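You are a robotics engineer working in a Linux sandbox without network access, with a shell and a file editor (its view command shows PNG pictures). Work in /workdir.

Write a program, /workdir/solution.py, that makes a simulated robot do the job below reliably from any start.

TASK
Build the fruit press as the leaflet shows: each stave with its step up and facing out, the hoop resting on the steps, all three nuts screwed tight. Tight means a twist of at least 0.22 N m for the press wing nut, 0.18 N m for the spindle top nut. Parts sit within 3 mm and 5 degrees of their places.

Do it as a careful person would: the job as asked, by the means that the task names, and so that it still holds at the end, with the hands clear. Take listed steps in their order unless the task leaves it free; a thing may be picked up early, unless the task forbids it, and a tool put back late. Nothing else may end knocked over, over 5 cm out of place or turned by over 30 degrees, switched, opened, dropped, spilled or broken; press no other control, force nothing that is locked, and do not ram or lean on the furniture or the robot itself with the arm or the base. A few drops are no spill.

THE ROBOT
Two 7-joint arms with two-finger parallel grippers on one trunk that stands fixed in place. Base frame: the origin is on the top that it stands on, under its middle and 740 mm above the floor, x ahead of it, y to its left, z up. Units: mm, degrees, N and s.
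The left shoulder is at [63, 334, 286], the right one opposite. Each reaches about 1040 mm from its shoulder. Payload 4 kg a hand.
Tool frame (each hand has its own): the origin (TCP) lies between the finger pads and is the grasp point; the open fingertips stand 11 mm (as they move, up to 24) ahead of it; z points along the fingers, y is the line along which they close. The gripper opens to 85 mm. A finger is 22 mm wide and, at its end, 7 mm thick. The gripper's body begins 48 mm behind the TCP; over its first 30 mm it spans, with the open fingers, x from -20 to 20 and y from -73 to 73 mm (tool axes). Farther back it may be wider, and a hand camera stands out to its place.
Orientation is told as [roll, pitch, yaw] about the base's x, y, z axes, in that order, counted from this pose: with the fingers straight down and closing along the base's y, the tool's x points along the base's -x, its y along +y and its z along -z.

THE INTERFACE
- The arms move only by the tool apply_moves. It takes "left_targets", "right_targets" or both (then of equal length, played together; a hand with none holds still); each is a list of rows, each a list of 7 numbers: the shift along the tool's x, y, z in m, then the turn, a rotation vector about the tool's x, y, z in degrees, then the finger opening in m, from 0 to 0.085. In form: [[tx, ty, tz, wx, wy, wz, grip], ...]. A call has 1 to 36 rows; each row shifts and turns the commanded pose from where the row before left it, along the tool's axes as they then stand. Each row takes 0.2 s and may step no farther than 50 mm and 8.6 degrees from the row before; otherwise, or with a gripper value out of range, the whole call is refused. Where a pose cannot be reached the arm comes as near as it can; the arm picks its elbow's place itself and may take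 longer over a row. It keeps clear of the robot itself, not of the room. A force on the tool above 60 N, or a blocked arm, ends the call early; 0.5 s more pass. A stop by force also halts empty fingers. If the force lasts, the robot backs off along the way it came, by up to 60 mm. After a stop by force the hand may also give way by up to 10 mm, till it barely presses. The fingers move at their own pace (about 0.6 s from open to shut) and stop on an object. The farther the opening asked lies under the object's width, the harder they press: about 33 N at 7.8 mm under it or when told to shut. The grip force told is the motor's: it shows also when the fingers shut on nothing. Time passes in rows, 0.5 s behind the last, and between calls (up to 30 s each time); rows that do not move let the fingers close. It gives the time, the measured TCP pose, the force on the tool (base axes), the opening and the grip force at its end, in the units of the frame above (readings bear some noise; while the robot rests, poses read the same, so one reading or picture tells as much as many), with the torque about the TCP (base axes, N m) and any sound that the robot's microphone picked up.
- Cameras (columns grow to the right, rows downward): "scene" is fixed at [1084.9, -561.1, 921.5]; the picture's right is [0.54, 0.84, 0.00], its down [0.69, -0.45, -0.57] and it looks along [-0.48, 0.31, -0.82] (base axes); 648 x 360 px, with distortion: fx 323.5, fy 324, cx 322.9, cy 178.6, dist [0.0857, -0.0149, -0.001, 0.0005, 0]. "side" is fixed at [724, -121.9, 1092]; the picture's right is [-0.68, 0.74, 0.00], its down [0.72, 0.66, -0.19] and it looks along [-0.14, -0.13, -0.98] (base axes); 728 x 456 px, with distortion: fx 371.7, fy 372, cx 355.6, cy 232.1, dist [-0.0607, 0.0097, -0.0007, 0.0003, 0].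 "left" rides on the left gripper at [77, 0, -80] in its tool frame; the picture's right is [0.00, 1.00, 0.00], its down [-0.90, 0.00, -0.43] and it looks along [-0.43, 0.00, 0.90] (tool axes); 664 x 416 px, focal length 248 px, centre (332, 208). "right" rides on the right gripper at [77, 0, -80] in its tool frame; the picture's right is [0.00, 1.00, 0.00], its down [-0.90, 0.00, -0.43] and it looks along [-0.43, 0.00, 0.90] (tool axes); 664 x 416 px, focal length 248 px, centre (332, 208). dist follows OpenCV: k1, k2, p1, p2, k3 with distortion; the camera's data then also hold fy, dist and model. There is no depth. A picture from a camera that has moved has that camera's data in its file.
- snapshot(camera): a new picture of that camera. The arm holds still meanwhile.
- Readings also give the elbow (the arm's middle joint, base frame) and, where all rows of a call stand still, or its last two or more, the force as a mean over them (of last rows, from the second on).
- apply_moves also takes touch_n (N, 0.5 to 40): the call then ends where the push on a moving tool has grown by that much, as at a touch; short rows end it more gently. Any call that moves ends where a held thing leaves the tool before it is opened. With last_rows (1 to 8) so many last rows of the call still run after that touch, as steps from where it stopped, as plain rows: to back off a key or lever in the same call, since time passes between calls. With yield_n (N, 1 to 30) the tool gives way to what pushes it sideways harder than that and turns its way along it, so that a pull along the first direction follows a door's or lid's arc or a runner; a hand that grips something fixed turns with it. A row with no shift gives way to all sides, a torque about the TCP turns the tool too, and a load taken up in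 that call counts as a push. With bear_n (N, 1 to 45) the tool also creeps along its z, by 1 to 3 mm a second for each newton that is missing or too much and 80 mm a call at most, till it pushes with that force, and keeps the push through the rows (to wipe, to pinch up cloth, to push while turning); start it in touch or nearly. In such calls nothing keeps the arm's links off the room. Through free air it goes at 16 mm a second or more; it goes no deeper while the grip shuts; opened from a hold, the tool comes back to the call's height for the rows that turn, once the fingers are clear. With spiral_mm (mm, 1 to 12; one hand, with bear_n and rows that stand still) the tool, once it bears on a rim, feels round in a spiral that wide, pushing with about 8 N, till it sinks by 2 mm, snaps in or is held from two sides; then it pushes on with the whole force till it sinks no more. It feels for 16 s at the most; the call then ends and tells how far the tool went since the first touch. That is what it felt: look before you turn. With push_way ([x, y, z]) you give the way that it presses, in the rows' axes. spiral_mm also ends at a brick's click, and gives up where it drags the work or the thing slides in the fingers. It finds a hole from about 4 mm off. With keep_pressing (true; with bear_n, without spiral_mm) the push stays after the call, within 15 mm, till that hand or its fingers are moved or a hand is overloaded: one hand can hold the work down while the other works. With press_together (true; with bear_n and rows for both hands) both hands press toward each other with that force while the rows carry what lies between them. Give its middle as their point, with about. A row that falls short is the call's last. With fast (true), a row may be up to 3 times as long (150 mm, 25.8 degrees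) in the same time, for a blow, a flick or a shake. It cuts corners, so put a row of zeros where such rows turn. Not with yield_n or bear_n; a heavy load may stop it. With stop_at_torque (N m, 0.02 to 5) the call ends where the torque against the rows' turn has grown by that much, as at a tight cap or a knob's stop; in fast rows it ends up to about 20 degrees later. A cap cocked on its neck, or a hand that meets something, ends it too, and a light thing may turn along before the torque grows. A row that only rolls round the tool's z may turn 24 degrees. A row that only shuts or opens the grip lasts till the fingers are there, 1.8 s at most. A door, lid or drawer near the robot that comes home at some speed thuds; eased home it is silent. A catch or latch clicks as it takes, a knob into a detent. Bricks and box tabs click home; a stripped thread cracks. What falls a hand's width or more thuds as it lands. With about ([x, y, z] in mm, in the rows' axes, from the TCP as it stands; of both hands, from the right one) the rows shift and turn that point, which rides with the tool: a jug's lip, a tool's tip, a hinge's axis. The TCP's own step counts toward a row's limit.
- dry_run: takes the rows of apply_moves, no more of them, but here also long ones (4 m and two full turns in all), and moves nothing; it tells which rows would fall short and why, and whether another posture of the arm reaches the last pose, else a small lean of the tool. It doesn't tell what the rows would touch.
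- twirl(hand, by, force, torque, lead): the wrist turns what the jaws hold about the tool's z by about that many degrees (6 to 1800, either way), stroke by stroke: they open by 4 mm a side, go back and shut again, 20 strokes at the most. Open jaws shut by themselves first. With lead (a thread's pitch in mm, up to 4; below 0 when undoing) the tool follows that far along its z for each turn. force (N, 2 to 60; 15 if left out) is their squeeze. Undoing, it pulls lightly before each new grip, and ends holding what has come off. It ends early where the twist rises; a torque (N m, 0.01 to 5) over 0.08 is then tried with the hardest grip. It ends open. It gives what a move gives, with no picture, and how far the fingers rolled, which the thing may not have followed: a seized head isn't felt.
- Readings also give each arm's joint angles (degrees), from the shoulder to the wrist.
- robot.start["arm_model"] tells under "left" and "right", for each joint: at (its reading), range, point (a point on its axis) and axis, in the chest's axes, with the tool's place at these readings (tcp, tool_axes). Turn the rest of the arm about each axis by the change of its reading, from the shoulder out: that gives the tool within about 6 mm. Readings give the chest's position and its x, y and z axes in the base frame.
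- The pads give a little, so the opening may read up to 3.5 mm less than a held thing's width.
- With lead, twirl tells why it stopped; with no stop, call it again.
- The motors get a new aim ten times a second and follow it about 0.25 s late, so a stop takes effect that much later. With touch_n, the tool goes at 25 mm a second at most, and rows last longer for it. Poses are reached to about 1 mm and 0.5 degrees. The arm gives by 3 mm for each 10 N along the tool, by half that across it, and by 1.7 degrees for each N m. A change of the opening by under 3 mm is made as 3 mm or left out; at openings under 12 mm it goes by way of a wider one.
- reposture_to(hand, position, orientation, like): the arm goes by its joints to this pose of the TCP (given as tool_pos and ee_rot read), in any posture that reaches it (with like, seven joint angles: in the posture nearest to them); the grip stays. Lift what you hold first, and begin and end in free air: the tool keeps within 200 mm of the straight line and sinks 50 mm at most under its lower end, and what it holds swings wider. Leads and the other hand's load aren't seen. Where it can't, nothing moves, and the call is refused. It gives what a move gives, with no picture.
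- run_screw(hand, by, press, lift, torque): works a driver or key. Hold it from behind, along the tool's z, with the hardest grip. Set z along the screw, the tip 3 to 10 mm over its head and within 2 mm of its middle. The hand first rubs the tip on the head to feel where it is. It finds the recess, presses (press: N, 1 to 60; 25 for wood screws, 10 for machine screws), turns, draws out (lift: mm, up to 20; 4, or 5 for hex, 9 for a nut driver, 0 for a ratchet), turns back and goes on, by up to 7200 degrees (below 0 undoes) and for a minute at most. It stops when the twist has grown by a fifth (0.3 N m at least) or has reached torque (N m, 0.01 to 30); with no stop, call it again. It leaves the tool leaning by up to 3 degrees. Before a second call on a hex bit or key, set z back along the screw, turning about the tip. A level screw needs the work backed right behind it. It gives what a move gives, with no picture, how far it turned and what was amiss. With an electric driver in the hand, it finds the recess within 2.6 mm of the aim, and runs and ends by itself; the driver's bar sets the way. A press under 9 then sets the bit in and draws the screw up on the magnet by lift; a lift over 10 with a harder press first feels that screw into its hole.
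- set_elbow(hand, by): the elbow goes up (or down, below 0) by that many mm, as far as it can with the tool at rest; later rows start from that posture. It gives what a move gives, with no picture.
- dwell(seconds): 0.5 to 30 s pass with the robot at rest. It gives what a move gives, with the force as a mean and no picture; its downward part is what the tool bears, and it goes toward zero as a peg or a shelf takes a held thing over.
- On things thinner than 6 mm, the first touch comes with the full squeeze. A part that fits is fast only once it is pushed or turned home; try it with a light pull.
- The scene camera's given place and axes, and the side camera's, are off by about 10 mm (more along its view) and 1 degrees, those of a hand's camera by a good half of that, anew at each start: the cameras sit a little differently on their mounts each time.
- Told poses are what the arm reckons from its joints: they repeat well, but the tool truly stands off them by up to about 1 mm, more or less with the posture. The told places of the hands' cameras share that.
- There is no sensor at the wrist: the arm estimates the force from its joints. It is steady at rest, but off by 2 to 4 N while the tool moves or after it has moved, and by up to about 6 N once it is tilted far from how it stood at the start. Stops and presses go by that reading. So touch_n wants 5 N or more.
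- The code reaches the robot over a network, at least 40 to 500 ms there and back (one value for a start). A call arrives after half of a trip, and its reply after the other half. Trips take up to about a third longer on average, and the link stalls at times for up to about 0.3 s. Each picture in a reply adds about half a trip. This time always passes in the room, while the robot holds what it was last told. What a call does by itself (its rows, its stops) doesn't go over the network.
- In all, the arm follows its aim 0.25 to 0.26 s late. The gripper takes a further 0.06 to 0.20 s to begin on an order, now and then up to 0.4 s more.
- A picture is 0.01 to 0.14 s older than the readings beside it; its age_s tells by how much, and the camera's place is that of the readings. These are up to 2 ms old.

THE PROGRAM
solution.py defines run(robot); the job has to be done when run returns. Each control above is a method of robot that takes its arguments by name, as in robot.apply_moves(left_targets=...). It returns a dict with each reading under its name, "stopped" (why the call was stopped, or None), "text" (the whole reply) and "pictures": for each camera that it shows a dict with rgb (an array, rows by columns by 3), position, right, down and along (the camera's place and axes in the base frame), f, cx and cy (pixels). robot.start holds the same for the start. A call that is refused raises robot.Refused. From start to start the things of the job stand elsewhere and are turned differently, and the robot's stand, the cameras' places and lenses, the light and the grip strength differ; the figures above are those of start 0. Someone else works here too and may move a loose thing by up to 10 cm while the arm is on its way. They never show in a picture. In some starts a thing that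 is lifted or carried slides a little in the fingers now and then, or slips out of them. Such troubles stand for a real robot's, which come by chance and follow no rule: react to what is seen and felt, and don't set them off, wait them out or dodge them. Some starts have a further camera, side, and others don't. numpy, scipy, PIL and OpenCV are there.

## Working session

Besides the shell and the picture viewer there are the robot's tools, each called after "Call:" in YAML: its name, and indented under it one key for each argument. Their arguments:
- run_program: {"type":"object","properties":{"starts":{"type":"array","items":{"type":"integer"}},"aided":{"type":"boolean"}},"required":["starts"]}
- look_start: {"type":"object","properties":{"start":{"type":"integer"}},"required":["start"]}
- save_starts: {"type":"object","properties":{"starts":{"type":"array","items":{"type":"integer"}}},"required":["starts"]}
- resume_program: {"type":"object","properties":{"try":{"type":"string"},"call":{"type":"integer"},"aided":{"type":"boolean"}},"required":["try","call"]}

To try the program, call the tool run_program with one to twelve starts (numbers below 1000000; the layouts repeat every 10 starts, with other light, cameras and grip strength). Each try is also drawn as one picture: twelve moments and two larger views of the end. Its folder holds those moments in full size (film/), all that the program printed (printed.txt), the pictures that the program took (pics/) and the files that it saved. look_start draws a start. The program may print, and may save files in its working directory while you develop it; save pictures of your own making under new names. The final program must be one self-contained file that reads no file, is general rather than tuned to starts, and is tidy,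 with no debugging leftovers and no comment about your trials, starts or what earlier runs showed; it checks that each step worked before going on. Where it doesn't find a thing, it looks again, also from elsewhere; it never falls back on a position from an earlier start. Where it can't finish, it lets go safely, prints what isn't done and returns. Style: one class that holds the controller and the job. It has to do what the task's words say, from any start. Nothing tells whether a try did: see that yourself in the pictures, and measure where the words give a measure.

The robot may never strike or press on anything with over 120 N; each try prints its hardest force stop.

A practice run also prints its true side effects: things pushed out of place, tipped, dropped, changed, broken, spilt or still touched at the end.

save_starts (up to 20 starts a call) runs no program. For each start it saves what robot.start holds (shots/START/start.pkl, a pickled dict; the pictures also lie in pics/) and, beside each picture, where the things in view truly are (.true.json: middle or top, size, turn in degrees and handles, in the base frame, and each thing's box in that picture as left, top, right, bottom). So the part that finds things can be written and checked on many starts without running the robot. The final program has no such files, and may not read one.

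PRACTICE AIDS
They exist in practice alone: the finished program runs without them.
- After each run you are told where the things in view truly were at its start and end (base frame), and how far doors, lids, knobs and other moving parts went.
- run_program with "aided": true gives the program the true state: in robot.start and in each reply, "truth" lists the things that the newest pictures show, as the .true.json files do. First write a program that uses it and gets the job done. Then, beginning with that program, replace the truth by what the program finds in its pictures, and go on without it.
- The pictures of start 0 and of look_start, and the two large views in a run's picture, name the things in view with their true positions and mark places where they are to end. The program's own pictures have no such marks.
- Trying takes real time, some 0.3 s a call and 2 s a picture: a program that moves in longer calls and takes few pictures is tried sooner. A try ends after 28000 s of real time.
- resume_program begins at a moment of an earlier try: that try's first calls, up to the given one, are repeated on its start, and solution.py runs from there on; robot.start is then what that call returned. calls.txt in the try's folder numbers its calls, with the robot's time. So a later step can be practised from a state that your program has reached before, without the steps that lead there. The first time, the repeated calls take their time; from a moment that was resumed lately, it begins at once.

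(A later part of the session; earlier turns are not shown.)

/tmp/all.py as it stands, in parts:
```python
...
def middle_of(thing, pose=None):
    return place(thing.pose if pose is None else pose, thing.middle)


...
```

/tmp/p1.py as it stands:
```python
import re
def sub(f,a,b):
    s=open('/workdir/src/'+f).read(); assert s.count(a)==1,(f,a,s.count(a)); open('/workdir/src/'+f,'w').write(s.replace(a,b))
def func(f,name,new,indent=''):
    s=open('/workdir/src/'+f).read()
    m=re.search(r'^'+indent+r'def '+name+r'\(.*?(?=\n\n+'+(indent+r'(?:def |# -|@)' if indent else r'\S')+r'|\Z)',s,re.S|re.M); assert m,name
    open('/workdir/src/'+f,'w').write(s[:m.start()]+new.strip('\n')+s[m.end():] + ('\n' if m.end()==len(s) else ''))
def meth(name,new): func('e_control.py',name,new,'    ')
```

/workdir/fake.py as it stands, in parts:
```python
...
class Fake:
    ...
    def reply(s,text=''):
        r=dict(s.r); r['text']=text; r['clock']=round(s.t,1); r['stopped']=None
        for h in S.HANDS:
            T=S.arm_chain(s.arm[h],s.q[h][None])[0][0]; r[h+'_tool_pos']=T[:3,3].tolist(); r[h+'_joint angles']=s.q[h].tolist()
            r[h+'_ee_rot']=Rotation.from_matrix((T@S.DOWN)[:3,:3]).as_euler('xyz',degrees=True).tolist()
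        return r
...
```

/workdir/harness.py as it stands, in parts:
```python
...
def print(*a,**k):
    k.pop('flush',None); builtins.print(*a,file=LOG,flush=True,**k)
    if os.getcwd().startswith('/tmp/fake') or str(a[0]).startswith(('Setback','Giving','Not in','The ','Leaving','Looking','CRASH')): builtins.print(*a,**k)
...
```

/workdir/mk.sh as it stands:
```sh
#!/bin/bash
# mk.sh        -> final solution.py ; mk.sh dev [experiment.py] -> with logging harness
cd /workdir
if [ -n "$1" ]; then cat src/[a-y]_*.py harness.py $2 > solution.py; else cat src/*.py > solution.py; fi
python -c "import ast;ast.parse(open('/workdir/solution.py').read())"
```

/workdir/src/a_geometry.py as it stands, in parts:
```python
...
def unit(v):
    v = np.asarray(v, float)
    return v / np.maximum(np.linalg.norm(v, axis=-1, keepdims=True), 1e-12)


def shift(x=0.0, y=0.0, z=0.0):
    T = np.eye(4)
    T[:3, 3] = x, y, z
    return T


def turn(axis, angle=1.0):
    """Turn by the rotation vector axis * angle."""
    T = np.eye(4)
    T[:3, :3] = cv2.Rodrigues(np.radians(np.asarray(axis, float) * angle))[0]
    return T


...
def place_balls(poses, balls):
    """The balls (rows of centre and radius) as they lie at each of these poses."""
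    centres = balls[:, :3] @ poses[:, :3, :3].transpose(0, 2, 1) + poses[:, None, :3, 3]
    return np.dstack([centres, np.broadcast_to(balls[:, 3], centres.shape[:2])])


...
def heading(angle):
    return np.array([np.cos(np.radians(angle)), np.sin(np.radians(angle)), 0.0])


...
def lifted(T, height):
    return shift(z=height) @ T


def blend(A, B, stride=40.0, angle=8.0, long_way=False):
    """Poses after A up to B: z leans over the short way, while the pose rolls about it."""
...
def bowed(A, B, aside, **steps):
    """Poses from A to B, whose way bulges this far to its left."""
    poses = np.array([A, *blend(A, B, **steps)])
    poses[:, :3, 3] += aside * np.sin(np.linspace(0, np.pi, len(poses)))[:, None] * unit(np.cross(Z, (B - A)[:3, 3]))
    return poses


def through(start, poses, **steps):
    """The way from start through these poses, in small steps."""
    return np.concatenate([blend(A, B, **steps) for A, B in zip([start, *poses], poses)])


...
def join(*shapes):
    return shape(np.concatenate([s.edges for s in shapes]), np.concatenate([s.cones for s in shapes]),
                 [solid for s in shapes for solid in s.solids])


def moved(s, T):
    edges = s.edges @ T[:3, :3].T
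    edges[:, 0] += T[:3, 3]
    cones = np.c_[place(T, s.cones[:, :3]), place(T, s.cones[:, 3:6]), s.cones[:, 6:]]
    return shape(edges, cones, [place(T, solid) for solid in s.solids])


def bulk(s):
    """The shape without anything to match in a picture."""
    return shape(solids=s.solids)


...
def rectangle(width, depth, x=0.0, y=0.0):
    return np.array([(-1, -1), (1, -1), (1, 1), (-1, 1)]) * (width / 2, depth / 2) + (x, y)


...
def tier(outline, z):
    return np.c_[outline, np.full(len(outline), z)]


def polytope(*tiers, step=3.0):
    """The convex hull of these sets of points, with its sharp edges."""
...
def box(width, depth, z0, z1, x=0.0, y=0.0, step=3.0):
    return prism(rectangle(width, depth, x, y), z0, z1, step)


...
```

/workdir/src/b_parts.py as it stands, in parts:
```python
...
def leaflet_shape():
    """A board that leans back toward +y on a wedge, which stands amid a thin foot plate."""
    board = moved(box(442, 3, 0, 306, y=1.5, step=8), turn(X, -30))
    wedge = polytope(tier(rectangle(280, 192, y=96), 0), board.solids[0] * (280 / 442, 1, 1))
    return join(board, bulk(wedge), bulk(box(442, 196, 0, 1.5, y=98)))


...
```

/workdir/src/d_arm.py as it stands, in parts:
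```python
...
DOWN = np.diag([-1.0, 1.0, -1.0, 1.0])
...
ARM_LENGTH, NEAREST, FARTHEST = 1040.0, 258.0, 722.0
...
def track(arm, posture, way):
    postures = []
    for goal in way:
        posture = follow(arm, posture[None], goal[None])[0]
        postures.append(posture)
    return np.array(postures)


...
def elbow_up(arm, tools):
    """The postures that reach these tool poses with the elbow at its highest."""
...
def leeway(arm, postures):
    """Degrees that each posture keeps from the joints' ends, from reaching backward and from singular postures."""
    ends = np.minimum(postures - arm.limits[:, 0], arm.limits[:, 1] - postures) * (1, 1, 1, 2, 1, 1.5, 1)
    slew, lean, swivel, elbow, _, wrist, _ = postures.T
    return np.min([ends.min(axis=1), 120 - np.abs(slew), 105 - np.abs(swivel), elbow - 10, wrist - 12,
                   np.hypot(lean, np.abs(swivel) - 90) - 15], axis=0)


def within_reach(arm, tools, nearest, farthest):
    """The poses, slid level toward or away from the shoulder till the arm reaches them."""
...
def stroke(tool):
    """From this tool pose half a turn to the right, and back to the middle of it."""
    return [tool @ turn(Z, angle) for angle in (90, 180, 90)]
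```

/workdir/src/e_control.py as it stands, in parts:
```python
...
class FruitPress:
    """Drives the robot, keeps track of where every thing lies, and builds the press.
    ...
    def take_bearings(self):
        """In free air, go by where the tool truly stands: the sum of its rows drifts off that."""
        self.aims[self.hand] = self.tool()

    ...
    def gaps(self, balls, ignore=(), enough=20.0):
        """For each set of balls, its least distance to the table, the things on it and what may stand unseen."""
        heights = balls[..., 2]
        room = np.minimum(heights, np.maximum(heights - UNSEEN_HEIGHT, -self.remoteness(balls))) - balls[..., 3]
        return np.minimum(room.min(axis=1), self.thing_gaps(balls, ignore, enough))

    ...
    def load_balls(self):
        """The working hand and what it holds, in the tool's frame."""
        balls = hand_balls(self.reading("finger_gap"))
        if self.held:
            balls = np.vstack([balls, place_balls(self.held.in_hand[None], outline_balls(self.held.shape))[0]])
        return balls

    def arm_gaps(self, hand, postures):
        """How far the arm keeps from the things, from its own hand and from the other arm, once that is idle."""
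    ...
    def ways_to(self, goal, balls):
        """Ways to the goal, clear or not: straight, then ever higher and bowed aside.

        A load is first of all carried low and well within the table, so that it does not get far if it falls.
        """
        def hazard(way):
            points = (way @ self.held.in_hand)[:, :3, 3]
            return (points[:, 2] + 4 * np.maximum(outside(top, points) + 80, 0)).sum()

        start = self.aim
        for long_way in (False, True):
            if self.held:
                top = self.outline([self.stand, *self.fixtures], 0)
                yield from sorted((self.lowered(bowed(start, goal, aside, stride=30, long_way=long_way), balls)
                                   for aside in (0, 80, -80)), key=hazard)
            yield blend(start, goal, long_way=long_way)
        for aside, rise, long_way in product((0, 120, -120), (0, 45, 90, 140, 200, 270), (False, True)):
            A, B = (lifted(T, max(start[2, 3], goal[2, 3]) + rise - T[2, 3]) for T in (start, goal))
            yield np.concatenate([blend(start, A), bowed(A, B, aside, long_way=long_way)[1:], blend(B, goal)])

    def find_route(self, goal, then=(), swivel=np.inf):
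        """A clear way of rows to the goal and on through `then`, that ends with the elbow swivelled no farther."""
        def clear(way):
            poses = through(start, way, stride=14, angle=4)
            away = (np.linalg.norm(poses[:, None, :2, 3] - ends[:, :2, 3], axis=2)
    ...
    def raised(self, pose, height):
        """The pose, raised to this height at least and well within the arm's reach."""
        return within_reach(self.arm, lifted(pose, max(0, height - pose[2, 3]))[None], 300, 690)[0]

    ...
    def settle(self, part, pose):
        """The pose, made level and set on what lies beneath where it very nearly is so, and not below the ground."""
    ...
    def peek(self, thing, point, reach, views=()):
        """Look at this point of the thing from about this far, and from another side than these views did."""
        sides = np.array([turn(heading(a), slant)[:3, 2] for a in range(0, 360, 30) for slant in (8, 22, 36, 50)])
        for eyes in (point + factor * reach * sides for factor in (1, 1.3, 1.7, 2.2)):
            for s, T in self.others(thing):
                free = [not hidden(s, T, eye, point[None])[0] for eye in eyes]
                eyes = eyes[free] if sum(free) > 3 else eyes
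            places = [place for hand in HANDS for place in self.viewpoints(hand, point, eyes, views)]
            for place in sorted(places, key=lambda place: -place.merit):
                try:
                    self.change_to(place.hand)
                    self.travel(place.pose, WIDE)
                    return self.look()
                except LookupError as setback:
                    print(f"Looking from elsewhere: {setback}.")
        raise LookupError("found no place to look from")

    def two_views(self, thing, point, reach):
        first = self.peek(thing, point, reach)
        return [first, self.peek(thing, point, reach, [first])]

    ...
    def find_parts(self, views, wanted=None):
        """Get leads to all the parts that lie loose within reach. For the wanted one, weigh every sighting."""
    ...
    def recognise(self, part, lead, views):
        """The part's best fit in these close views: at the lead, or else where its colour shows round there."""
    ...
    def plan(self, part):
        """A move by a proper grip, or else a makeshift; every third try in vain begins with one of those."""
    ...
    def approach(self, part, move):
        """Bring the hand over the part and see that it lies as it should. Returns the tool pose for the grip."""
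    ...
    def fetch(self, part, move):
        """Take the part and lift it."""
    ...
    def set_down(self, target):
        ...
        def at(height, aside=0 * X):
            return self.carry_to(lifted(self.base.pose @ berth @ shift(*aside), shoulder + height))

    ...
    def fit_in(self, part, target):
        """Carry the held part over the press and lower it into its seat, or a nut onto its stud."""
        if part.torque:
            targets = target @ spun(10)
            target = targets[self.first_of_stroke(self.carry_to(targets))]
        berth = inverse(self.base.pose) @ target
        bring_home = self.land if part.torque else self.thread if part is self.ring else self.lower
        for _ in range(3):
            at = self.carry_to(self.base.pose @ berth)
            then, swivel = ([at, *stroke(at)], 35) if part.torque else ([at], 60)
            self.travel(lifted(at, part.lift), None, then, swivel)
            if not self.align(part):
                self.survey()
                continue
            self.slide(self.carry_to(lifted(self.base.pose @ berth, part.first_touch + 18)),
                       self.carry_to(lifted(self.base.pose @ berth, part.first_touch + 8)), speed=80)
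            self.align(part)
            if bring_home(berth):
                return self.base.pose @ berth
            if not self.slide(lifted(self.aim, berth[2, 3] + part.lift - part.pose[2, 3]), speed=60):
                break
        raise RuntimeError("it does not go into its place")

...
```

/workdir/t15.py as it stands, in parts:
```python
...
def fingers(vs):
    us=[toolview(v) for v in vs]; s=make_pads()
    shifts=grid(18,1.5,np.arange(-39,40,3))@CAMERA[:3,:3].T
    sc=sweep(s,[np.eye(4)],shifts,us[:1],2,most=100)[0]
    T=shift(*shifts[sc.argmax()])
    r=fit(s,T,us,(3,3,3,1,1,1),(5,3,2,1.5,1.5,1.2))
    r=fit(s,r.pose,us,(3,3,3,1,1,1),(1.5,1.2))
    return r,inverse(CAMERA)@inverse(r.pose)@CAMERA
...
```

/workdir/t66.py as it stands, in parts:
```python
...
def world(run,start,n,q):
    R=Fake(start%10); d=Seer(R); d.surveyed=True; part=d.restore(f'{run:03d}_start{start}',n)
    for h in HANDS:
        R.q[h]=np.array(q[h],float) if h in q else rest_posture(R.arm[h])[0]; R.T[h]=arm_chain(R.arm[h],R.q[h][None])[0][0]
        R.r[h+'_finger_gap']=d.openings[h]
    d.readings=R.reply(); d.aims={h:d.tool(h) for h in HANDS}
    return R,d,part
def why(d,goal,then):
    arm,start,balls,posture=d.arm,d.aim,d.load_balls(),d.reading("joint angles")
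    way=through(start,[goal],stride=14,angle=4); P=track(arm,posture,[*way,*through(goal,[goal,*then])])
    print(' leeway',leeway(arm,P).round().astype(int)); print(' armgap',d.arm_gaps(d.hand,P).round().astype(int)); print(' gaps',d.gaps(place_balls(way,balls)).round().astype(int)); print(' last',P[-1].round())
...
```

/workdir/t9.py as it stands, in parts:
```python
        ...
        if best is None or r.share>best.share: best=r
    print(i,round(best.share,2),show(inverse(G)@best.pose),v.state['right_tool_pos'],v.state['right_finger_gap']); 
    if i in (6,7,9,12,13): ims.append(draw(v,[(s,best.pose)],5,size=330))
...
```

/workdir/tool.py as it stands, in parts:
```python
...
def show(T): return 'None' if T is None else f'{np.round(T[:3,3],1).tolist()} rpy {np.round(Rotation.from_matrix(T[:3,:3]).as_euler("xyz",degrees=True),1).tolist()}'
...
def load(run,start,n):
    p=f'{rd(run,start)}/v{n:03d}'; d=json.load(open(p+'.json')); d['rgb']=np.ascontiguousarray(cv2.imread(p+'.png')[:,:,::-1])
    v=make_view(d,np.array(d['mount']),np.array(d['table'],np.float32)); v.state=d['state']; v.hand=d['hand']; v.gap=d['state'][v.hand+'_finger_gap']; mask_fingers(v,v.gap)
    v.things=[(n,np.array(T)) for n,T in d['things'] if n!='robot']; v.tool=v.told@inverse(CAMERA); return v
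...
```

```bash
cd /workdir; export OMP_NUM_THREADS=1; python - <<'E'
exec(open('/tmp/p1.py').read())
func('b_parts.py','leaflet_shape','''def leaflet_shape():
    """A board that leans back toward +y on a wedge, which stands amid a thin foot plate."""
    board = moved(box(442, 3, 0, 306, y=1.5, step=8), turn(X, -30))
    wedge = polytope(tier(rectangle(278, 190, y=95), 0), tier(rectangle(278, 2, y=120), 204))
    return join(board, bulk(wedge), bulk(box(442, 196, 0, 1.5, y=98)))
''')
E
./mk.sh dev; cat fake.py | head -120; grep -n "def restore" -A25 harness.py; grep -n "v15[6-9]\|v16[01]" -B2 -A6 runs/025_start82/log.txt | cut -c1-220 | head -60
```

```text
"""kinematics-only stand-in for the robot with perfect sight, to catch mistakes before a try"""
import sys, pickle, os, re, numpy as np
os.makedirs('/tmp/fake',exist_ok=True); os.chdir('/tmp/fake')
sys.path.insert(0,'/workdir'); import solution as S
from solution import *
class Fake:
    Refused=ValueError; width=20
    def __init__(s,n):
        s.start=pickle.load(open(f'/workdir/shots/{n}/start.pkl','rb')); s.r=dict(s.start)
        s.arm={h:S.make_arm(s.start,h) for h in S.HANDS}; s.q={h:np.array(s.start[h+'_joint angles']) for h in S.HANDS}
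        s.T={h:S.arm_chain(s.arm[h],s.q[h][None])[0][0] for h in S.HANDS}; s.t=0
    def reply(s,text=''):
        r=dict(s.r); r['text']=text; r['clock']=round(s.t,1); r['stopped']=None
        for h in S.HANDS:
            T=S.arm_chain(s.arm[h],s.q[h][None])[0][0]; r[h+'_tool_pos']=T[:3,3].tolist(); r[h+'_joint angles']=s.q[h].tolist()
            r[h+'_ee_rot']=Rotation.from_matrix((T@S.DOWN)[:3,:3]).as_euler('xyz',degrees=True).tolist()
        return r
    def apply_moves(s,**k):
        for h in S.HANDS:
            rows=k.get(h+'_targets',[]); assert len(rows)<=36
            for r in rows:
                assert np.linalg.norm(r[:3])<=.05 and (np.linalg.norm(r[3:6])<=8.6 or (abs(r[5])<=24 and np.abs(r[:5]).max()<1e-6)) and 0<=r[6]<=.085,r
                s.T[h]=s.T[h]@S.shift(*np.array(r[:3])*1000)@S.turn(r[3:6]); s.q[h]=S.follow(s.arm[h],s.q[h][None],s.T[h][None],3)[0]; on=r[6]*1000<s.width-3
                s.r[h+'_finger_gap']=s.width if on else r[6]*1000; s.r[h+'_finger_force']=33 if on else 0; s.t+=.2
                if S.leeway(s.arm[h],s.q[h][None])[0]<0: print('   !! leeway',s.q[h])
        s.t+=.7; return s.reply()
    def twirl(s,**k): return s.reply('rose to the torque asked for')
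    def reposture_to(s,hand,position,orientation,like):
        s.T[hand]=S.shift(*position)@S.turn(S.Z,orientation[2])@S.turn(S.Y,orientation[1])@S.turn(S.X,orientation[0])@S.DOWN; s.q[hand]=S.follow(s.arm[hand],np.array([like]),s.T[hand][None],6)[0]; return s.reply()
    def snapshot(s,camera):
        P=dict(s.start['pictures'][camera])
        C=s.T[camera]@S.CAMERA; P.update(position=C[:3,3],right=C[:3,0],down=C[:3,1],along=C[:3,2],rgb=P['rgb']*0)
        return {'pictures':{camera:P},'text':'','stopped':None}
class Seer(Dev):
    def calibrate(s,views): s.place_all(s.fixtures)
    def find_fixtures(s,views,*a): pass
    def find_parts(s,views,*a):
        if s.ring.pose is None: s.place_all([p for p in s.parts if not p.carrier])
    def place_all(s,things):
        for t in things:
            s.set_pose(t,s.world[t.name].pop(0)); t.leads=[t.pose]
    def grasp(s,at,grip): s.robot.width=grip.width; return super().grasp(at,grip)
    def set_fingers(s,o):
        r=super().set_fingers(o); return r
    def let_go(s,*a): super().let_go(*a); s.robot.width=0
    def find_route(s,*a):
        t=time.time(); r=super().find_route(*a); s.took=time.time()-t; return r
    def run_route(s,way):
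        if s.held:
            low=[corners(s.held.shape,T@s.held.in_hand)[:,2].min() for T in way]; P=way[:,:2,3]; u=P[-1]-P[0]; bow=np.cross(u,P-P[0])/(np.linalg.norm(u)+1e-9); print('CARRY',s.held.name,len(way),'bow',int(bow[np.abs(bow).argmax()]),f'{s.took:.1f}s',np.round(low).astype(int).tolist())
        super().run_route(way)
    def land(s,b): s.slide(s.carry_to(lifted(s.base.pose@b,7))); return True
    def wedge_tight(s,nut): s.robot.width=27; super().wedge_tight(nut); return True
    def screw(s,nut): super().screw(nut); s.robot.width=0
def fit(s,T,*a,**k): return Record(pose=T,share=.6,count=100)
def match(thing,s,point,*a): return Record(pose=thing.pose,share=.1,count=100)
def search(s,poses,*a): return Record(pose=poses[0],share=.1,count=100)
S.fit,S.match,S.search=fit,match,search; S.weighed=lambda p,r,*a: r
def parse(text):
    w={}
    for m in re.finditer(r'\n   ([a-z ]+) \[(.*?)\] rpy \[(.*?)\]',text):
        T=shift(*eval(m.group(2))); T[:3,:3]=Rotation.from_euler('xyz',eval(m.group(3)),degrees=True).as_matrix(); w.setdefault(m.group(1),[]).append(T)
    return w
if __name__=='__main__':
    n=int(sys.argv[1]); d=Seer(Fake(n)); d.world=parse(open(f'/workdir/worlds/{n}.txt').read()); d.build()
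83:    def restore(self,run,n):
84-        d=pickle.load(open(f'/workdir/runs/{run}/at{n}.pkl','rb'))
85-        for t,(v,c) in zip(self.things,d.pop('things')): vars(t).update(v); t.carrier=None if c is None else self.things[c]
86-        part=self.things[d.pop('part')]; vars(self).update(d); return part
87-def run(robot):
88-    d=Dev(robot)
89-    try: job(d)
90-    except Exception: print('CRASH',traceback.format_exc())
91-    print('==== end',d.readings['clock'],f'real {time.time()-T0:.0f} cpu {time.process_time():.0f}')
92-def job(d): d.build()
1032-#529 snap v155
1033-#530 t1366.8 l peek.travel 7 at [ 761.7 -159.8  183.8] [  21.7   29.8 -172.5] F [1.1 0.1 0.4] Tz 0.1 gap 85.1 0.1 J [ 27  63 -31  40  41  47 -54]
1034:#531 snap v156
1035-#532 t1374.1 l change_to.travel 28 at [387.7 565.4 399.9] [   0.    -0.1 -144.8] F [ 2.4  0.2 -0.5] Tz 0.03 gap 85.1 0.0 J [-59  15 -33  74   8  93  -7]
1036-#533 t1376.6 l change_to.swing_to at [387.2 564.6 400.4] [   0.    -0.2 -144.8] F [ 1.6 -0.3  0. ] Tz -0.03 gap 85.1 0.1 J [-36  12  -1  75   0  93   0]
1037-#534 t1380.5 r peek.travel 14 at [ 796.9 -297.2  192.6] [-23.3  18.  172.6] F [-0.8 -1.4 -1. ] Tz -0.13 gap 85.1 0.1 J [-12  54 -14  51 -14  58   8]
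1038:#535 snap v157
1039-      match wing nut near [616, 49, 22] 27t 0.08 n331 [610.2, 30.0, 9.5] rpy [86.8, -5.1, 133.0] 1.0s
1040-      match bar near [256, -352, 10] 108t 0.63 n1897 [258.5, -349.3, 7.6] rpy [-1.2, -0.1, 35.8] 5.5s
1041-      match top nut near [986, -216, 10] 19t 0.30 n839 [989.9, -217.7, -5.7] rpy [-7.5, 1.5, -0.1] 0.9s
1042-      match top nut near [642, -123, 10] 19t 0.06 n311 [653.7, -120.3, 17.4] rpy [81.9, 0.8, -26.2] 1.4s
1043-      match top nut near [298, -310, 22] 19t 0.14 n1116 [306.4, -329.8, 12.1] rpy [90.9, -0.0, -135.7] 2.2s
1044-      match top nut near [668, -201, 22] 19t 0.09 n614 [677.5, -200.1, 28.0] rpy [-87.2, -0.1, 98.7] 1.9s
--
1060-   top nut [19.4, -432.7, 17.8] rpy [108.8, -3.2, 179.0]
1061-#536 t1405.2 r peek.travel 26 at [553.2  37.3  43.6] [ -0.1  41.7 180. ] F [-0.3 -0.1  0.4] Tz -0.08 gap 85.1 0.1 J [  76   56   38  104   52    5 -111]
1062:#537 snap v158
1063-#538 t1407.1 r peek.travel 1 at [554.4  36.6  43.9] [ -0.1  41.7 180. ] F [-1.3  0.6 -0.2] Tz -0.1 gap 85.1 0.0 J [  76   56   38  104   53    5 -110]
1064:#539 snap v159
1065-      recognise wing nut 0.09 n58 by [0.3, -1.6, 0.0] [0.2, 0.4, 0.5]
1066-      match wing nut near [618, 37, 10] 27t 0.13 n68 [616.1, 43.6, -5.6] rpy [-4.3, 0.0, 20.8] 0.3s
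1067-      match wing nut near [616, 44, 4] 16t 0.17 n72 [615.8, 41.4, -10.8] rpy [-7.8, 5.7, 19.5] 0.3s
1068-      match wing nut near [618, 37, 10] 954t 0.14 n68 [615.6, 44.8, 15.8] rpy [172.7, -9.2, 19.8] 3.1s
1069-      match wing nut near [617, 44, 6] 16t 0.16 n72 [614.3, 44.0, 10.7] rpy [172.2, -18.2, 21.3] 0.3s
1070-      match wing nut near [612, 44, 40] 27t 0.17 n155 [610.5, 46.6, 23.5] rpy [-2.3, -7.3, 23.2] 0.4s
--
1074-EXAMINED wing nut False None
1075-#540 t1418.6 r peek.travel 19 at [ 639.9 -150.8  251.7] [-8.  19.5 87.2] F [ 1.8  1.5 -0.3] Tz -0.19 gap 85.1 0.1 J [  37   46   23   53    5   84 -112]
1076:#541 snap v160
1077-#542 t1422.8 r peek.travel 13 at [ 618.4 -167.8  256.9] [  28.7   -2.9 -170. ] F [ 2.9  1.9 -0.5] Tz -0.18 gap 85.1 0.1 J [ 31  49   4  48  23  95 -17]
1078:#543 snap v161
1079-      recognise wing nut 0.16 n268 by [-0.8, 0.8, -1.1] [2.8, 0.8, -1.4]
1080-      match wing nut near [646, -196, 196] 27t 0.09 n283 [659.2, -205.7, 197.9] rpy [91.2, 1.3, -137.9] 0.6s
1081-      match wing nut near [652, -198, 198] 16t 0.09 n294 [659.6, -204.7, 198.3] rpy [91.6, 3.9, -134.0] 0.3s
1082-      match wing nut near [646, -196, 196] 954t 0.09 n240 [652.3, -185.4, 204.6] rpy [-148.5, -82.8, 148.9] 5.2s
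1083-      match wing nut near [642, -186, 204] 16t 0.12 n280 [664.7, -185.4, 206.1] rpy [168.6, -76.2, -172.4] 0.4s
1084-EXAMINED wing nut False None
```

```bash
cd /workdir; export OMP_NUM_THREADS=1; ls runs/025_start82/*.pkl | tail -8; cat harness.py | sed -n 1,82p | cut -c1-240
```

```text
runs/025_start82/at451.pkl
runs/025_start82/at467.pkl
runs/025_start82/at52.pkl
runs/025_start82/at543.pkl
runs/025_start82/at610.pkl
runs/025_start82/at69.pkl
runs/025_start82/at85.pkl
runs/025_start82/at99.pkl


# ---------------------------------------------------------------- dev harness
import json, pickle, time, os, sys, builtins, warnings, traceback, resource
warnings.simplefilter("ignore")
np.set_printoptions(precision=1, suppress=True, linewidth=200)
LIMIT=7500; T0=time.time(); LOG=open('log.txt','w')
def print(*a,**k):
    k.pop('flush',None); builtins.print(*a,file=LOG,flush=True,**k)
    if os.getcwd().startswith('/tmp/fake') or str(a[0]).startswith(('Setback','Giving','Not in','The ','Leaving','Looking','CRASH')): builtins.print(*a,**k)
def show(T): return 'None' if T is None else f'{np.round(T[:3,3],1).tolist()} rpy {np.round(Rotation.from_matrix(T[:3,:3]).as_euler("xyz",degrees=True),1).tolist()}'
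def delta(A,B): return f'{np.round((B-A)[:3,3],1).tolist()} {np.round(rotation_vector(B@inverse(A)),1).tolist()}'
fit0,match0,search0=fit,match,search
def fit(s,T,views,spread,*a,**k):
    r=fit0(s,T,views,spread,*a,**k); f=sys._getframe(1); who=f.f_code.co_name
    if who in("refit","align","check_hold","recognise","approach"):
        t=f.f_locals.get('thing') or f.f_locals.get('part')
        print(f'      {who} {t.name} {r.share:.2f} n{r.count} by {delta(T,r.pose)}')
        if who=='refit' and t.name=='stave' and sys._getframe(2).f_code.co_name=="approach":
            print(f'        facing margin {r.share-fit0(s,r.pose@turn(Z,180),views,spread,*a,**k).share:.2f}')
    return r
def search(s,poses,*a,**k):
    r=search0(s,poses,*a,**k); f=sys._getframe(1)
    if f.f_code.co_name=='check_hold':
        b=f.f_locals['kept']; T=f.f_locals['tool']
        if r.share>b.share+.04: print(f'      slid? {r.share:.2f} in tool {delta(inverse(T)@f.f_locals["part"].pose,inverse(T)@r.pose)}')
    return r
def match(thing,s,point,turns,views,others):
    t=time.time(); r=match0(thing,s,point,turns,views,others)
    print(f'      match {thing.name} near {np.round(point).astype(int).tolist()} {len(turns)}t {r.share:.2f} n{r.count} {show(r.pose)} {time.time()-t:.1f}s'); return r
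class Dev(FruitPress):
    n = 0; nv = 0
    def call(self, control, **k):
        self.n += 1
        if time.time()-T0>LIMIT: raise TimeoutError
        try: r = super().call(control, **k)
        except RuntimeError as e: self.n -= 1; print('REFUSED',control,e); raise
        if control != 'snapshot':
            extra = [l for l in r['text'].split('\n') if l and not l.startswith(('left_', 'right_', 'clock', 'chest')) and 'joints allow' not in l and not l.startswith(('hardest','stops so'))]
            o = {a: (len(b) if 'targets' in a else b) for a, b in k.items() if a not in ('like','hand','position','orientation')}
            R = self.reading; f=sys._getframe(1); who=[]
            while f and len(who)<2:
                if f.f_code.co_name not in("play","slide","call","run_route",'<genexpr>','swing_above_goal'): who.append(f.f_code.co_name)
                f=f.f_back
            print(f"#{self.n} t{r.get('clock')} {self.hand[0]} {who[1]}.{who[0]}", *o.values(), 'at', R('tool_pos'), R('ee_rot'), 'F', R('wrist_force'), 'Tz', R('ft_torque')[2], 'gap', R('finger_gap'), R('finger_force'), 'J', R('joint angle
        else:
            c = k['camera']; P = r['pictures'][c]; name = f'v{self.nv:03d}'; self.nv += 1
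            cv2.imwrite(name + '.png', P['rgb'][:, :, ::-1])
            d = {k: (v.tolist() if hasattr(v, 'tolist') else v) for k, v in P.items() if k != 'rgb'}
            d['state'] = {k: v for k, v in self.readings.items() if k.startswith(('left_', 'right_'))}
            d['truth'] = r.get('truth'); d['hand'] = c; d['mount'] = self.mounts[c].tolist(); d['table']=np.asarray(self.tables.get(c,np.zeros(3))).tolist()
            d['things'] = [(t.name, t.pose.tolist()) for t in self.things if t.pose is not None]
            json.dump(d, open(name + '.json', 'w'))
            print(f'#{self.n} snap {name}')
        return r
    def plan(self,part):
        t=time.time(); m=super().plan(part); g=m.grip
        print(f'PLAN {part.name} {m.hand} final {getattr(m,"final","PUSH")} score {m.score:.1f} w{g.width}{"R"*getattr(g,"rough",0)} grip {show(g.pose@DOWN)} tilt {angle_between((m.source@g.pose)[:3,2],-Z):.0f}->{angle_between((m.target@g.p
    def examine(self,part,lead,again=True):
        r=super().examine(part,lead,again); print('EXAMINED',part.name,r,show(part.pose)); return r
    def find_parts(self,views,*a):
        super().find_parts(views,*a); print('WORLD',*[f'\n   {t.name} {show(t.pose)}' for t in self.things[1:] if t.name!='stave'])
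    def lower(self,berth,*a):
        n=self.n; r=super().lower(berth,*a); print('LOWERED',self.held.name,r,'calls',self.n-n,delta(self.base.pose@berth,self.held.pose)); return r
    def press(self,goal,height):
        r=super().press(goal,height); T=self.tool()
        print(f'   PRESSED {self.held.name} to {r:.1f} off aim',np.round(T[:3,:3].T@(T-self.aim)[:3,3],1),'grip',show(inverse(self.held.grip.pose)@inverse(self.held.in_hand))); return r
    def land(self,berth):
        n=self.n; r=super().land(berth); print('LANDED',self.held.name,r,'calls',self.n-n,delta(self.base.pose@berth,self.held.pose)); return r
    def misplaced(self,part):
        r=super().misplaced(part)
        if r[0]<10: print('   off seat',part.name,np.array(r))
        return r
    def install(self,part):
        self.save(part); return super().install(part)
    def advance(self,part):
        self.save(part,False); super().advance(part)
    KEYS=('pose','berth','seat','leads','sure','tight')
    def save(self,part,loud=True):
        I=lambda t:None if t is None else [i for i,x in enumerate(self.things) if x is t][0]
        pickle.dump(dict(things=[({k:vars(t)[k] for k in self.KEYS if k in vars(t)},I(t.carrier)) for t in self.things],part=I(part),**{k:vars(self)[k] for k in ('aims','openings','hand','mounts','tables','n')}),open(f'at{self.n}.pkl','wb')
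        if loud: print(f'==== {part.name}: call {self.n}, t{self.readings["clock"]}, real {time.time()-T0:.0f} s, cpu {time.process_time():.0f} s, {resource.getrusage(resource.RUSAGE_SELF).ru_maxrss>>10} MB')
```

```bash
cd /workdir; export OMP_NUM_THREADS=1; python - <<'E'
exec(open('/tmp/p1.py').read())
sub('e_control.py','''        sides = np.array([turn(heading(a), slant)[:3, 2] for a in range(0, 360, 30) for slant in (8, 22, 36, 50)])
''','''        sides = np.array([turn(heading(a), slant)[:3, 2] for a in range(0, 360, 30) for slant in (8, 22, 36, 50)])
        for view in views:
            sides = sides[sides @ unit(view.pose[:3, 3] - point) < 0.98]
''')
E
./mk.sh dev; cat > t77.py <<'E'
from t66 import *
import tool as TL, time
R,d,part=world(25,82,543,{}); print(part.name,show(part.pose))
# real vision on the logged pictures with the new shape
class P(TL.FruitPress):
    def __init__(s): pass
R2=Fake(2); p=TL.FruitPress(R2); p.surveyed=True
D=pickle.load(open('/workdir/runs/025_start82/at543.pkl','rb'))
for t,(v,c) in zip(p.things,D.pop('things')): vars(t).update(v); t.carrier=None if c is None else p.things[c]
nut=p.things[D['part']]; nut.pose=None
for ns in ((158,159),(158,186)):
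    vs=[TL.load(25,82,n) for n in ns]; lead=shift(610,30,9.5)@turn(X,87)
    b=p.recognise(nut,lead,vs); print(ns,round(b.share,2),show(b.pose))
vs=[TL.load(25,82,n) for n in (158,142,148,201)]
b=p.recognise(nut,lead,vs); print(round(b.share,2),show(b.pose))
vs=[TL.load(25,82,n) for n in range(139,158)]
p.find_parts(vs,nut); print([show(l) for l in nut.leads])
pose=p.settle(nut,b.pose); print(show(pose))
part.pose=pose; d.hand='right'
vs=d.two_views(part,middle_of(part),160); print([v.pose[:3,3] for v in vs])
for k in range(3):
    t=time.time()
    try: m=d.plan(part); print(time.time()-t); d.approach(part,m)
    except Exception as e: print('E',e)
    part.pose=pose
E
python t77.py 2>&1 | grep -v "^#" | cut -c1-250
```

```text
wing nut None
(158, 159) 0.6 [612.5, 47.5, 24.2] rpy [179.3, 5.9, -145.1]
(158, 186) 0.6 [612.4, 47.5, 24.4] rpy [179.1, 5.8, -145.0]
0.61 [612.3, 47.5, 25.0] rpy [179.1, 5.7, -145.2]
['[613.2, 47.6, 11.9] rpy [0.0, 0.0, 23.6]']
[612.3, 47.5, 23.0] rpy [179.1, 5.7, -145.2]
[array([566.9,  79.1, 157.5]), array([567.2,  18.6, 157.8])]
PLAN wing nut right final False score -0.6 w20.0R grip [3.7, 6.7, -17.5] rpy [173.0, 46.6, -137.5] tilt 50->50 to [463.1, 50.5, 24.0] rpy [179.1, 5.7, -145.2] 13.6s
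13.563700199127197
E found no clear way for the hand
PLAN wing nut right final False score -0.6 w20.0R grip [3.7, 6.7, -17.5] rpy [173.0, 46.6, -137.5] tilt 50->50 to [463.1, 50.5, 24.0] rpy [179.1, 5.7, -145.2] 13.6s
13.572289228439331
E found no clear way for the hand
PLAN wing nut right final False score -0.6 w20.0R grip [3.7, 6.7, -17.5] rpy [173.0, 46.6, -137.5] tilt 50->50 to [463.1, 50.5, 24.0] rpy [179.1, 5.7, -145.2] 12.7s
12.656377792358398
E found no clear way for the hand
```

```bash
cd /workdir; export OMP_NUM_THREADS=1; cat > t78.py <<'E'
from t66 import *
import time
R,d,part=world(25,82,543,{})
pose=shift(612.3,47.5,23)@turn(Z,-145.2)@turn(Y,5.7)@turn(X,179.1)
part.pose=pose; d.hand='right'
m=d.plan(part); at=m.source@m.grip.pose; goal=within_reach(d.arm,lifted(at,55)[None],NEAREST,FARTHEST)[0]
R.r['right_finger_gap']=m.grip.opening; d.readings=R.reply()
print(show(at@DOWN),show(goal@DOWN))
B=d.load_balls()
print('gaps up',d.gaps(place_balls(np.array([lifted(at,h) for h in range(0,300,15)]),B)).round())
print('gaps back',d.gaps(place_balls(np.array([goal@shift(z=-h) for h in range(0,300,15)]),B)).round())
q=elbow_up(d.arm,at[None])[0]; print('posture',q.round(),d.arm_gaps('right',q[None]),leeway(d.arm,q[None]))
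q=elbow_up(d.arm,goal[None])[0]; print('posture',q.round(),d.arm_gaps('right',q[None]),leeway(d.arm,q[None]))
why(d,goal,[at])
for h in (180,260,340,420):
    last,*back=[at,goal,d.raised(goal,h)]; P=track(d.arm,elbow_up(d.arm,at[None])[0],through(last,back)); print(h,show(back[-1]),P[-1].round(),'gaps',d.arm_gaps('right',P).round(),'leeway',leeway(d.arm,P).round())
    R.q['right']=P[-1]; R.T['right']=back[-1]; d.readings=R.reply(); d.take_bearings(); why(d,goal,[at])
E
python t78.py 2>&1 | grep -v "^#" | cut -c1-250
```

```text
PLAN wing nut right final False score -0.6 w20.0R grip [3.7, 6.7, -17.5] rpy [173.0, 46.6, -137.5] tilt 50->50 to [463.1, 50.5, 24.0] rpy [179.1, 5.7, -145.2] 13.0s
[604.1, 49.7, 40.2] rpy [0.0, -50.0, -12.9] [604.1, 49.7, 95.2] rpy [0.0, -50.0, -12.9]
gaps up [ 5.  9. 13.  8.  5. -1. -5. -5. -2. -2. -5. -5. -3.  2.  6. 12. 20. 20. 20. 20.]
gaps back [ 7.  9. 10. 14. 20. 20. 20. 20. 20. 20. 20. 20. 20. 20. 20. 20. 20. 20. 20. 20.]
posture [54. 59.  0. 88. 82. 45. 45.] [30.] [33.2]
posture [54. 53.  0. 88. 76. 46. 53.] [30.] [34.3]
 leeway [  41   44   47   51   54   57   61   62   60   58   55   53   51   48   46   44   42   40   37   35   33   32   30   28   27   24   16    8    0   -8  -15  -23  -30  -37  -44  -51  -57  -64  -69
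  -75  -80  -86  -90  -95 -100 -104 -108 -112 -115 -119 -122 -125 -125 -129 -132]
 armgap [30 30 30 30 30 30 30 30 30 30 30 30 30 30 30 30 30 30 30 30 30 30 30 30 30 30 30 30 30 30 30 30 30 30 30 30 30 30 30 30 30 30 30 30 30 30 30 30 30 30 30 30 30 30 30]
 gaps [20 20 20 20 20 20 20 20 20 20 20 20 20 20 20 20 20 20 20 20 20 20 20 20 20 20 20 20 16  3 -2 -6 -5 -2 -3  8 12 15 10 15 20 20 20 20 20 14  3 -3  5 -4 -2  7]
 last [  67.   61.   22.   88.   64.   31. -307.]
180 [604.1, 49.7, 180.0] rpy [180.0, 50.0, 167.1] [51. 45. -5. 86. 71. 52. 65.] gaps [30. 30. 30. 30. 30.] leeway [34. 35. 37. 38. 40.]
 leeway [39 39 38 37 37 36 35 35 34 33]
 armgap [30 30 30 30 30 30 30 30 30 30]
 gaps [ 0 -4 -5 -5 -3  2  7]
 last [54. 59.  1. 88. 81. 45. 45.]
260 [604.1, 49.7, 260.0] rpy [180.0, 50.0, 167.1] [50. 39. -8. 81. 64. 58. 76.] gaps [30. 30. 30. 30. 30. 30. 30.] leeway [34. 35. 37. 39. 41. 43. 46.]
 leeway [45 44 43 42 41 40 39 38 37 37 36 35 35 34 33]
 armgap [30 30 30 30 30 30 30 30 30 30 30 30 30 30 30]
 gaps [ 5  2 -4 -5 -5 -2 -2 -3 -4 -3  2  7]
 last [54. 59.  1. 88. 81. 45. 45.]
340 [604.1, 49.7, 340.0] rpy [180.0, 50.0, 167.1] [ 48.  34. -10.  74.  59.  65.  88.] gaps [30. 30. 30. 30. 30. 30. 30. 30. 30.] leeway [34. 35. 37. 39. 41. 44. 47. 50. 53.]
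 leeway [51 50 49 48 47 46 45 44 43 42 41 40 39 38 37 37 36 35 35 34 33]
 armgap [30 30 30 30 30 30 30 30 30 30 30 30 30 30 30 30 30 30 30 30 30]
 gaps [20 20 20 20 16  9  4  2 -5 -4 -5 -2 -2 -3 -4 -3  2  7]
 last [54. 59.  1. 88. 81. 45. 45.]
420 [604.1, 49.7, 420.0] rpy [180.0, 50.0, 167.1] [ 48.  32. -12.  63.  56.  73.  99.] gaps [30. 30. 30. 30. 30. 30. 30. 30. 30. 30. 30.] leeway [34. 35. 37. 39. 42. 44. 47. 50. 53. 57. 53.]
 leeway [55 57 57 55 54 53 51 50 49 48 47 46 44 43 42 42 41 40 39 38 37 37 36 35 35 34 33]
 armgap [30 30 30 30 30 30 30 30 30 30 30 30 30 30 30 30 30 30 30 30 30 30 30 30 30 30 30]
 gaps [20 20 20 20 20 20 20 20 20 20 15  9  4  2 -5 -5 -5 -2 -2 -4 -5 -3  2  7]
 last [54. 59.  1. 88. 81. 45. 45.]
```

```bash
cd /workdir; export OMP_NUM_THREADS=1; python - <<'E'
exec(open('/tmp/p1.py').read())
sub('e_control.py','''            yield np.concatenate([blend(start, A), bowed(A, B, aside, long_way=long_way)[1:], blend(B, goal)])
''','''            yield np.concatenate([blend(start, A), bowed(A, B, aside, long_way=long_way)[1:], blend(B, goal)])
        for height, long_way in product((0, 250, 380), (False, True)):
            out, into = (T @ shift(z=-110) for T in (start, goal))
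            A, B = (lifted(T, max(height - T[2, 3], 0)) for T in (out, into))
            yield np.concatenate([through(start, [out, A]), blend(A, B, long_way=long_way), through(B, [into, goal])])
''')
sub('e_control.py','''"""Ways to the goal, clear or not: straight, then ever higher and bowed aside.
''','''"""Ways to the goal, clear or not: straight, ever higher and bowed aside, then out and in along the fingers.
''')
sub('e_control.py','''([at, *stroke(at)], 35) if part.torque else ([at], 60)''','''([at, *stroke(at)], 48) if part.torque else ([at], 60)''')
E
./mk.sh dev; cat > t78.py <<'E'
from t66 import *
import time
R,d,part=world(25,82,543,{})
pose=shift(612.3,47.5,23)@turn(Z,-145.2)@turn(Y,5.7)@turn(X,179.1)
part.pose=pose; d.hand='right'
m=d.plan(part); d.fetch(part,m); d.set_down(m.target)
E
python t78.py 2>&1 | cut -c1-250
```

```text
PLAN wing nut right final False score -0.6 w20.0R grip [3.7, 6.7, -17.5] rpy [173.0, 46.6, -137.5] tilt 50->50 to [463.1, 50.5, 24.0] rpy [179.1, 5.7, -145.2] 13.4s
#544 t0.9 r set_fingers.set_fingers 1 at [ 387.9 -564.9  400. ] [ -0.   0. 145.] F [0. 0. 0.] Tz 0.0 gap 28.0 0.0 J [-36  12   0  76   0  92   1]
#545 t0.9 r travel.swing_to at [604.1  49.7 340. ] [ -0.  -50.  -12.9] F [0. 0. 0.] Tz 0.0 gap 28.0 0.0 J [ 48  34 -10  74  59  65  88]
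#546 t0.9 r travel.swing_to at [704.1  49.7 340. ] [  0.  -50.  -12.9] F [0. 0. 0.] Tz 0.0 gap 28.0 0.0 J [ 41  44 -11  56  58  64 100]
#547 t0.9 r travel.swing_to at [779.4  28.5 340. ] [  0.  -50.  -12.9] F [0. 0. 0.] Tz 0.0 gap 28.0 0.0 J [ 36  51 -13  42  56  64 111]
#548 t0.9 r travel.swing_to at [604.1  49.7 340. ] [ -0.  -50.  -12.9] F [0. 0. 0.] Tz 0.0 gap 28.0 0.0 J [ 48  34 -10  74  59  65  88]
#549 t0.9 r travel.swing_to at [754.1  49.6 340. ] [  0.  -50.  -12.9] F [0. 0. 0.] Tz 0.0 gap 28.0 0.0 J [ 39  50 -13  44  57  65 108]
#550 t0.9 r travel.swing_to at [604.1  49.7 340. ] [ -0.  -50.  -12.9] F [0. 0. 0.] Tz 0.0 gap 28.0 0.0 J [ 48  34 -10  74  59  65  88]
Traceback (most recent call last):
  File "/workdir/t78.py", line 6, in <module>
    m=d.plan(part); d.fetch(part,m); d.set_down(m.target)
                    ~~~~~~~^^^^^^^^
  File "/workdir/solution.py", line 1925, in fetch
    grip, at = move.grip, self.approach(part, move)
                          ~~~~~~~~~~~~~^^^^^^^^^^^^
  File "/workdir/solution.py", line 1894, in approach
    self.travel(within_reach(self.arm, lifted(at, 55)[None], NEAREST, FARTHEST)[0], move.grip.opening, [at], 35)
    ~~~~~~~~~~~^^^^^^^^^^^^^^^^^^^^^^^^^^^^^^^^^^^^^^^^^^^^^^^^^^^^^^^^^^^^^^^^^^^^^^^^^^^^^^^^^^^^^^^^^^^^^^^^^
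  File "/workdir/solution.py", line 1411, in travel
    raise LookupError("found no clear way for the hand")
LookupError: found no clear way for the hand
```

```bash
cd /workdir; grep -n "Setback\|====\|PLAN\|Looking" runs/025_start85/log.txt | cut -c1-230 | sed -n 20,90p
```

```text
372:PLAN stave right final True score 1.7 w12 grip [0.0, 0.0, 90.5] rpy [0.0, 0.0, 180.0] tilt 0->0 to [522.1, -208.5, 30.0] rpy [0.0, 0.0, -36.0] 1.1s
402:==== stave: call 184, t363.1, real 738 s, cpu 79 s, 225 MB
403:PLAN stave right final True score 0.9 w12 grip [0.0, 0.0, 90.5] rpy [0.0, 0.0, 0.0] tilt 0->0 to [580.6, -209.0, 30.0] rpy [0.0, 0.0, 35.9] 0.9s
435:==== hoop: call 200, t396.9, real 797 s, cpu 83 s, 225 MB
445:PLAN hoop right final True score 3.3 w4 grip [53.5, 0.0, 33.9] rpy [0.0, 0.0, -90.0] tilt 5->0 to [550.9, -168.9, 125.0] rpy [0.0, 0.0, -19.8] 3.9s
481:==== plunger: call 220, t430.2, real 849 s, cpu 90 s, 225 MB
491:PLAN plunger right final False score -4.5 w26 grip [-2.6, 0.0, 91.7] rpy [0.0, 15.0, 180.0] tilt 15->15 to [451.2, 51.9, 0.0] rpy [0.0, 0.0, -20.0] 3.0s
519:PLAN plunger right final True score 1.9 w26 grip [0.0, 0.0, 97.0] rpy [0.0, 0.0, 0.0] tilt 0->0 to [551.2, -168.1, 30.0] rpy [0.0, 0.0, -120.1] 2.7s
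549:==== beam: call 257, t495.8, real 946 s, cpu 103 s, 225 MB
550:PLAN beam right final True score 4.5 w10 grip [0.0, 0.0, 86.0] rpy [0.0, 0.0, 180.0] tilt 0->0 to [551.7, -168.3, 170.0] rpy [0.0, 0.0, -0.4] 0.4s
580:==== wing nut: call 272, t520.0, real 995 s, cpu 107 s, 225 MB
593:PLAN wing nut right final False score -1.3 w22.0R grip [8.9, 24.0, 15.3] rpy [25.7, 37.1, 96.5] tilt 50->50 to [361.3, 49.9, 11.0] rpy [93.3, -20.8, -101.4] 13.7s
603:Setback with the wing nut: it did not come up with the hand.
617:PLAN wing nut left final False score -2.4 w18.0R grip [18.1, 16.5, 13.8] rpy [70.3, 21.1, 128.9] tilt 30->30 to [343.7, 58.0, 15.2] rpy [90.9, -20.3, 50.6] 19.0s
633:Setback with the wing nut: found no clear way for the hand.
659:PLAN wing nut left final False score 0.2 w18.0R grip [16.1, 18.8, 9.5] rpy [81.4, 22.7, 139.8] tilt 20->20 to [361.3, 53.3, 9.7] rpy [90.2, -18.5, -80.9] 23.1s
695:PLAN wing nut left final False score -25.6 w11 grip [5.3, 26.3, 5.5] rpy [90.0, 0.0, 160.0] tilt 1->20 to [330.2, -187.2, 26.3] rpy [90.0, 0.0, -90.7] 20.0s
729:PLAN wing nut left final False score -11.7 w42 grip [0.0, 20.1, 22.6] rpy [0.0, 50.0, 90.0] tilt 42->32 to [371.4, 51.7, 2.7] rpy [18.0, 0.0, -30.0] 5.5s
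760:PLAN wing nut left final True score 3.2 w42 grip [0.0, 0.0, 28.9] rpy [0.0, 0.0, 90.0] tilt 0->0 to [469.4, -168.6, 186.0] rpy [0.0, 0.0, -29.8] 4.4s
902:==== wing nut: call 485, t1060.2, real 2183 s, cpu 250 s, 296 MB
914:PLAN wing nut left final False score -1.0 w16.0R grip [0.1, 21.1, -5.5] rpy [179.4, -18.7, 90.4] tilt 40->40 to [354.0, 59.6, 14.2] rpy [121.3, -0.1, -24.9] 14.9s
924:Setback with the wing nut: the fingers did not get hold of it.
936:PLAN wing nut left final False score -1.3 w16.0R grip [-0.1, 21.1, -5.6] rpy [178.4, 18.5, -91.6] tilt 40->40 to [366.5, 44.3, 19.2] rpy [121.4, -0.1, 152.7] 21.6s
942:Setback with the wing nut: found no clear way for the hand.
943:PLAN wing nut left final False score -1.9 w18.0R grip [-10.1, 22.6, -4.9] rpy [133.8, 15.2, -103.5] tilt 50->50 to [342.9, 55.7, 14.2] rpy [121.4, -0.1, 62.7] 12.4s
950:Setback with the wing nut: found no clear way for the hand.
951:PLAN wing nut left final False score -2.2 w18.0R grip [-5.8, 25.2, -2.9] rpy [-132.6, -19.8, 65.9] tilt 40->40 to [342.9, 55.7, 14.2] rpy [121.4, -0.1, 62.7] 11.5s
958:Setback with the wing nut: found no clear way for the hand.
1034:PLAN wing nut left final PUSH score -0.5 w0 grip [-19.2, -20.8, -11.1] rpy [163.0, -30.9, -50.6] tilt 24->24 to [123.0, -207.9, 13.3] rpy [-122.0, 0.3, 107.2] 4.6s
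1055:PLAN wing nut left final False score 0.1 w22.0R grip [3.3, -19.6, -6.3] rpy [142.9, -22.2, -40.9] tilt 20->20 to [357.8, 56.2, 14.2] rpy [-121.3, -0.7, 121.5] 82.0s
1085:PLAN wing nut left final False score -24.0 w42 grip [0.0, 17.3, 5.5] rpy [180.0, -60.0, 90.0] tilt 2->30 to [266.9, -186.6, 26.3] rpy [90.0, 0.0, 89.3] 26.8s
1116:PLAN wing nut left final False score -11.4 w42 grip [0.0, 14.2, 23.7] rpy [0.0, -60.0, -90.0] tilt 30->42 to [350.4, 51.8, 2.7] rpy [18.0, 0.0, 120.0] 9.4s
1150:PLAN wing nut right final True score -0.7 w42 grip [0.0, 0.0, 28.9] rpy [0.0, 0.0, -90.0] tilt 0->0 to [632.4, -168.0, 186.0] rpy [0.0, 0.0, -179.9] 5.7s
1251:==== bar: call 711, t1712.4, real 3438 s, cpu 500 s, 296 MB
1263:PLAN bar right final False score -13.7 w27.6 grip [0.0, 19.6, 26.5] rpy [0.0, 45.0, 90.0] tilt 45->45 to [389.8, 53.0, -0.0] rpy [0.0, 0.0, 60.0] 1.0s
1298:PLAN bar right final True score 2.9 w27.6 grip [0.0, 0.0, 25.9] rpy [0.0, 0.0, 0.0] tilt 0->0 to [549.8, -167.0, 230.5] rpy [0.0, 0.0, 179.8] 0.3s
1328:==== top nut: call 751, t1794.7, real 3573 s, cpu 519 s, 296 MB
1340:PLAN top nut right final False score -13.0 w27 grip [20.4, 0.0, 23.7] rpy [0.0, 75.0, 0.0] tilt 37->60 to [450.9, 51.9, 2.3] rpy [0.0, -15.0, 150.0] 2.5s
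1370:PLAN top nut right final True score 4.7 w27 grip [0.0, 0.0, 29.0] rpy [0.0, 0.0, 0.0] tilt 0->0 to [550.9, -168.1, 242.5] rpy [0.0, 0.0, 120.0] 5.2s
1443:==== end 2036.7 real 4345 cpu 539
```

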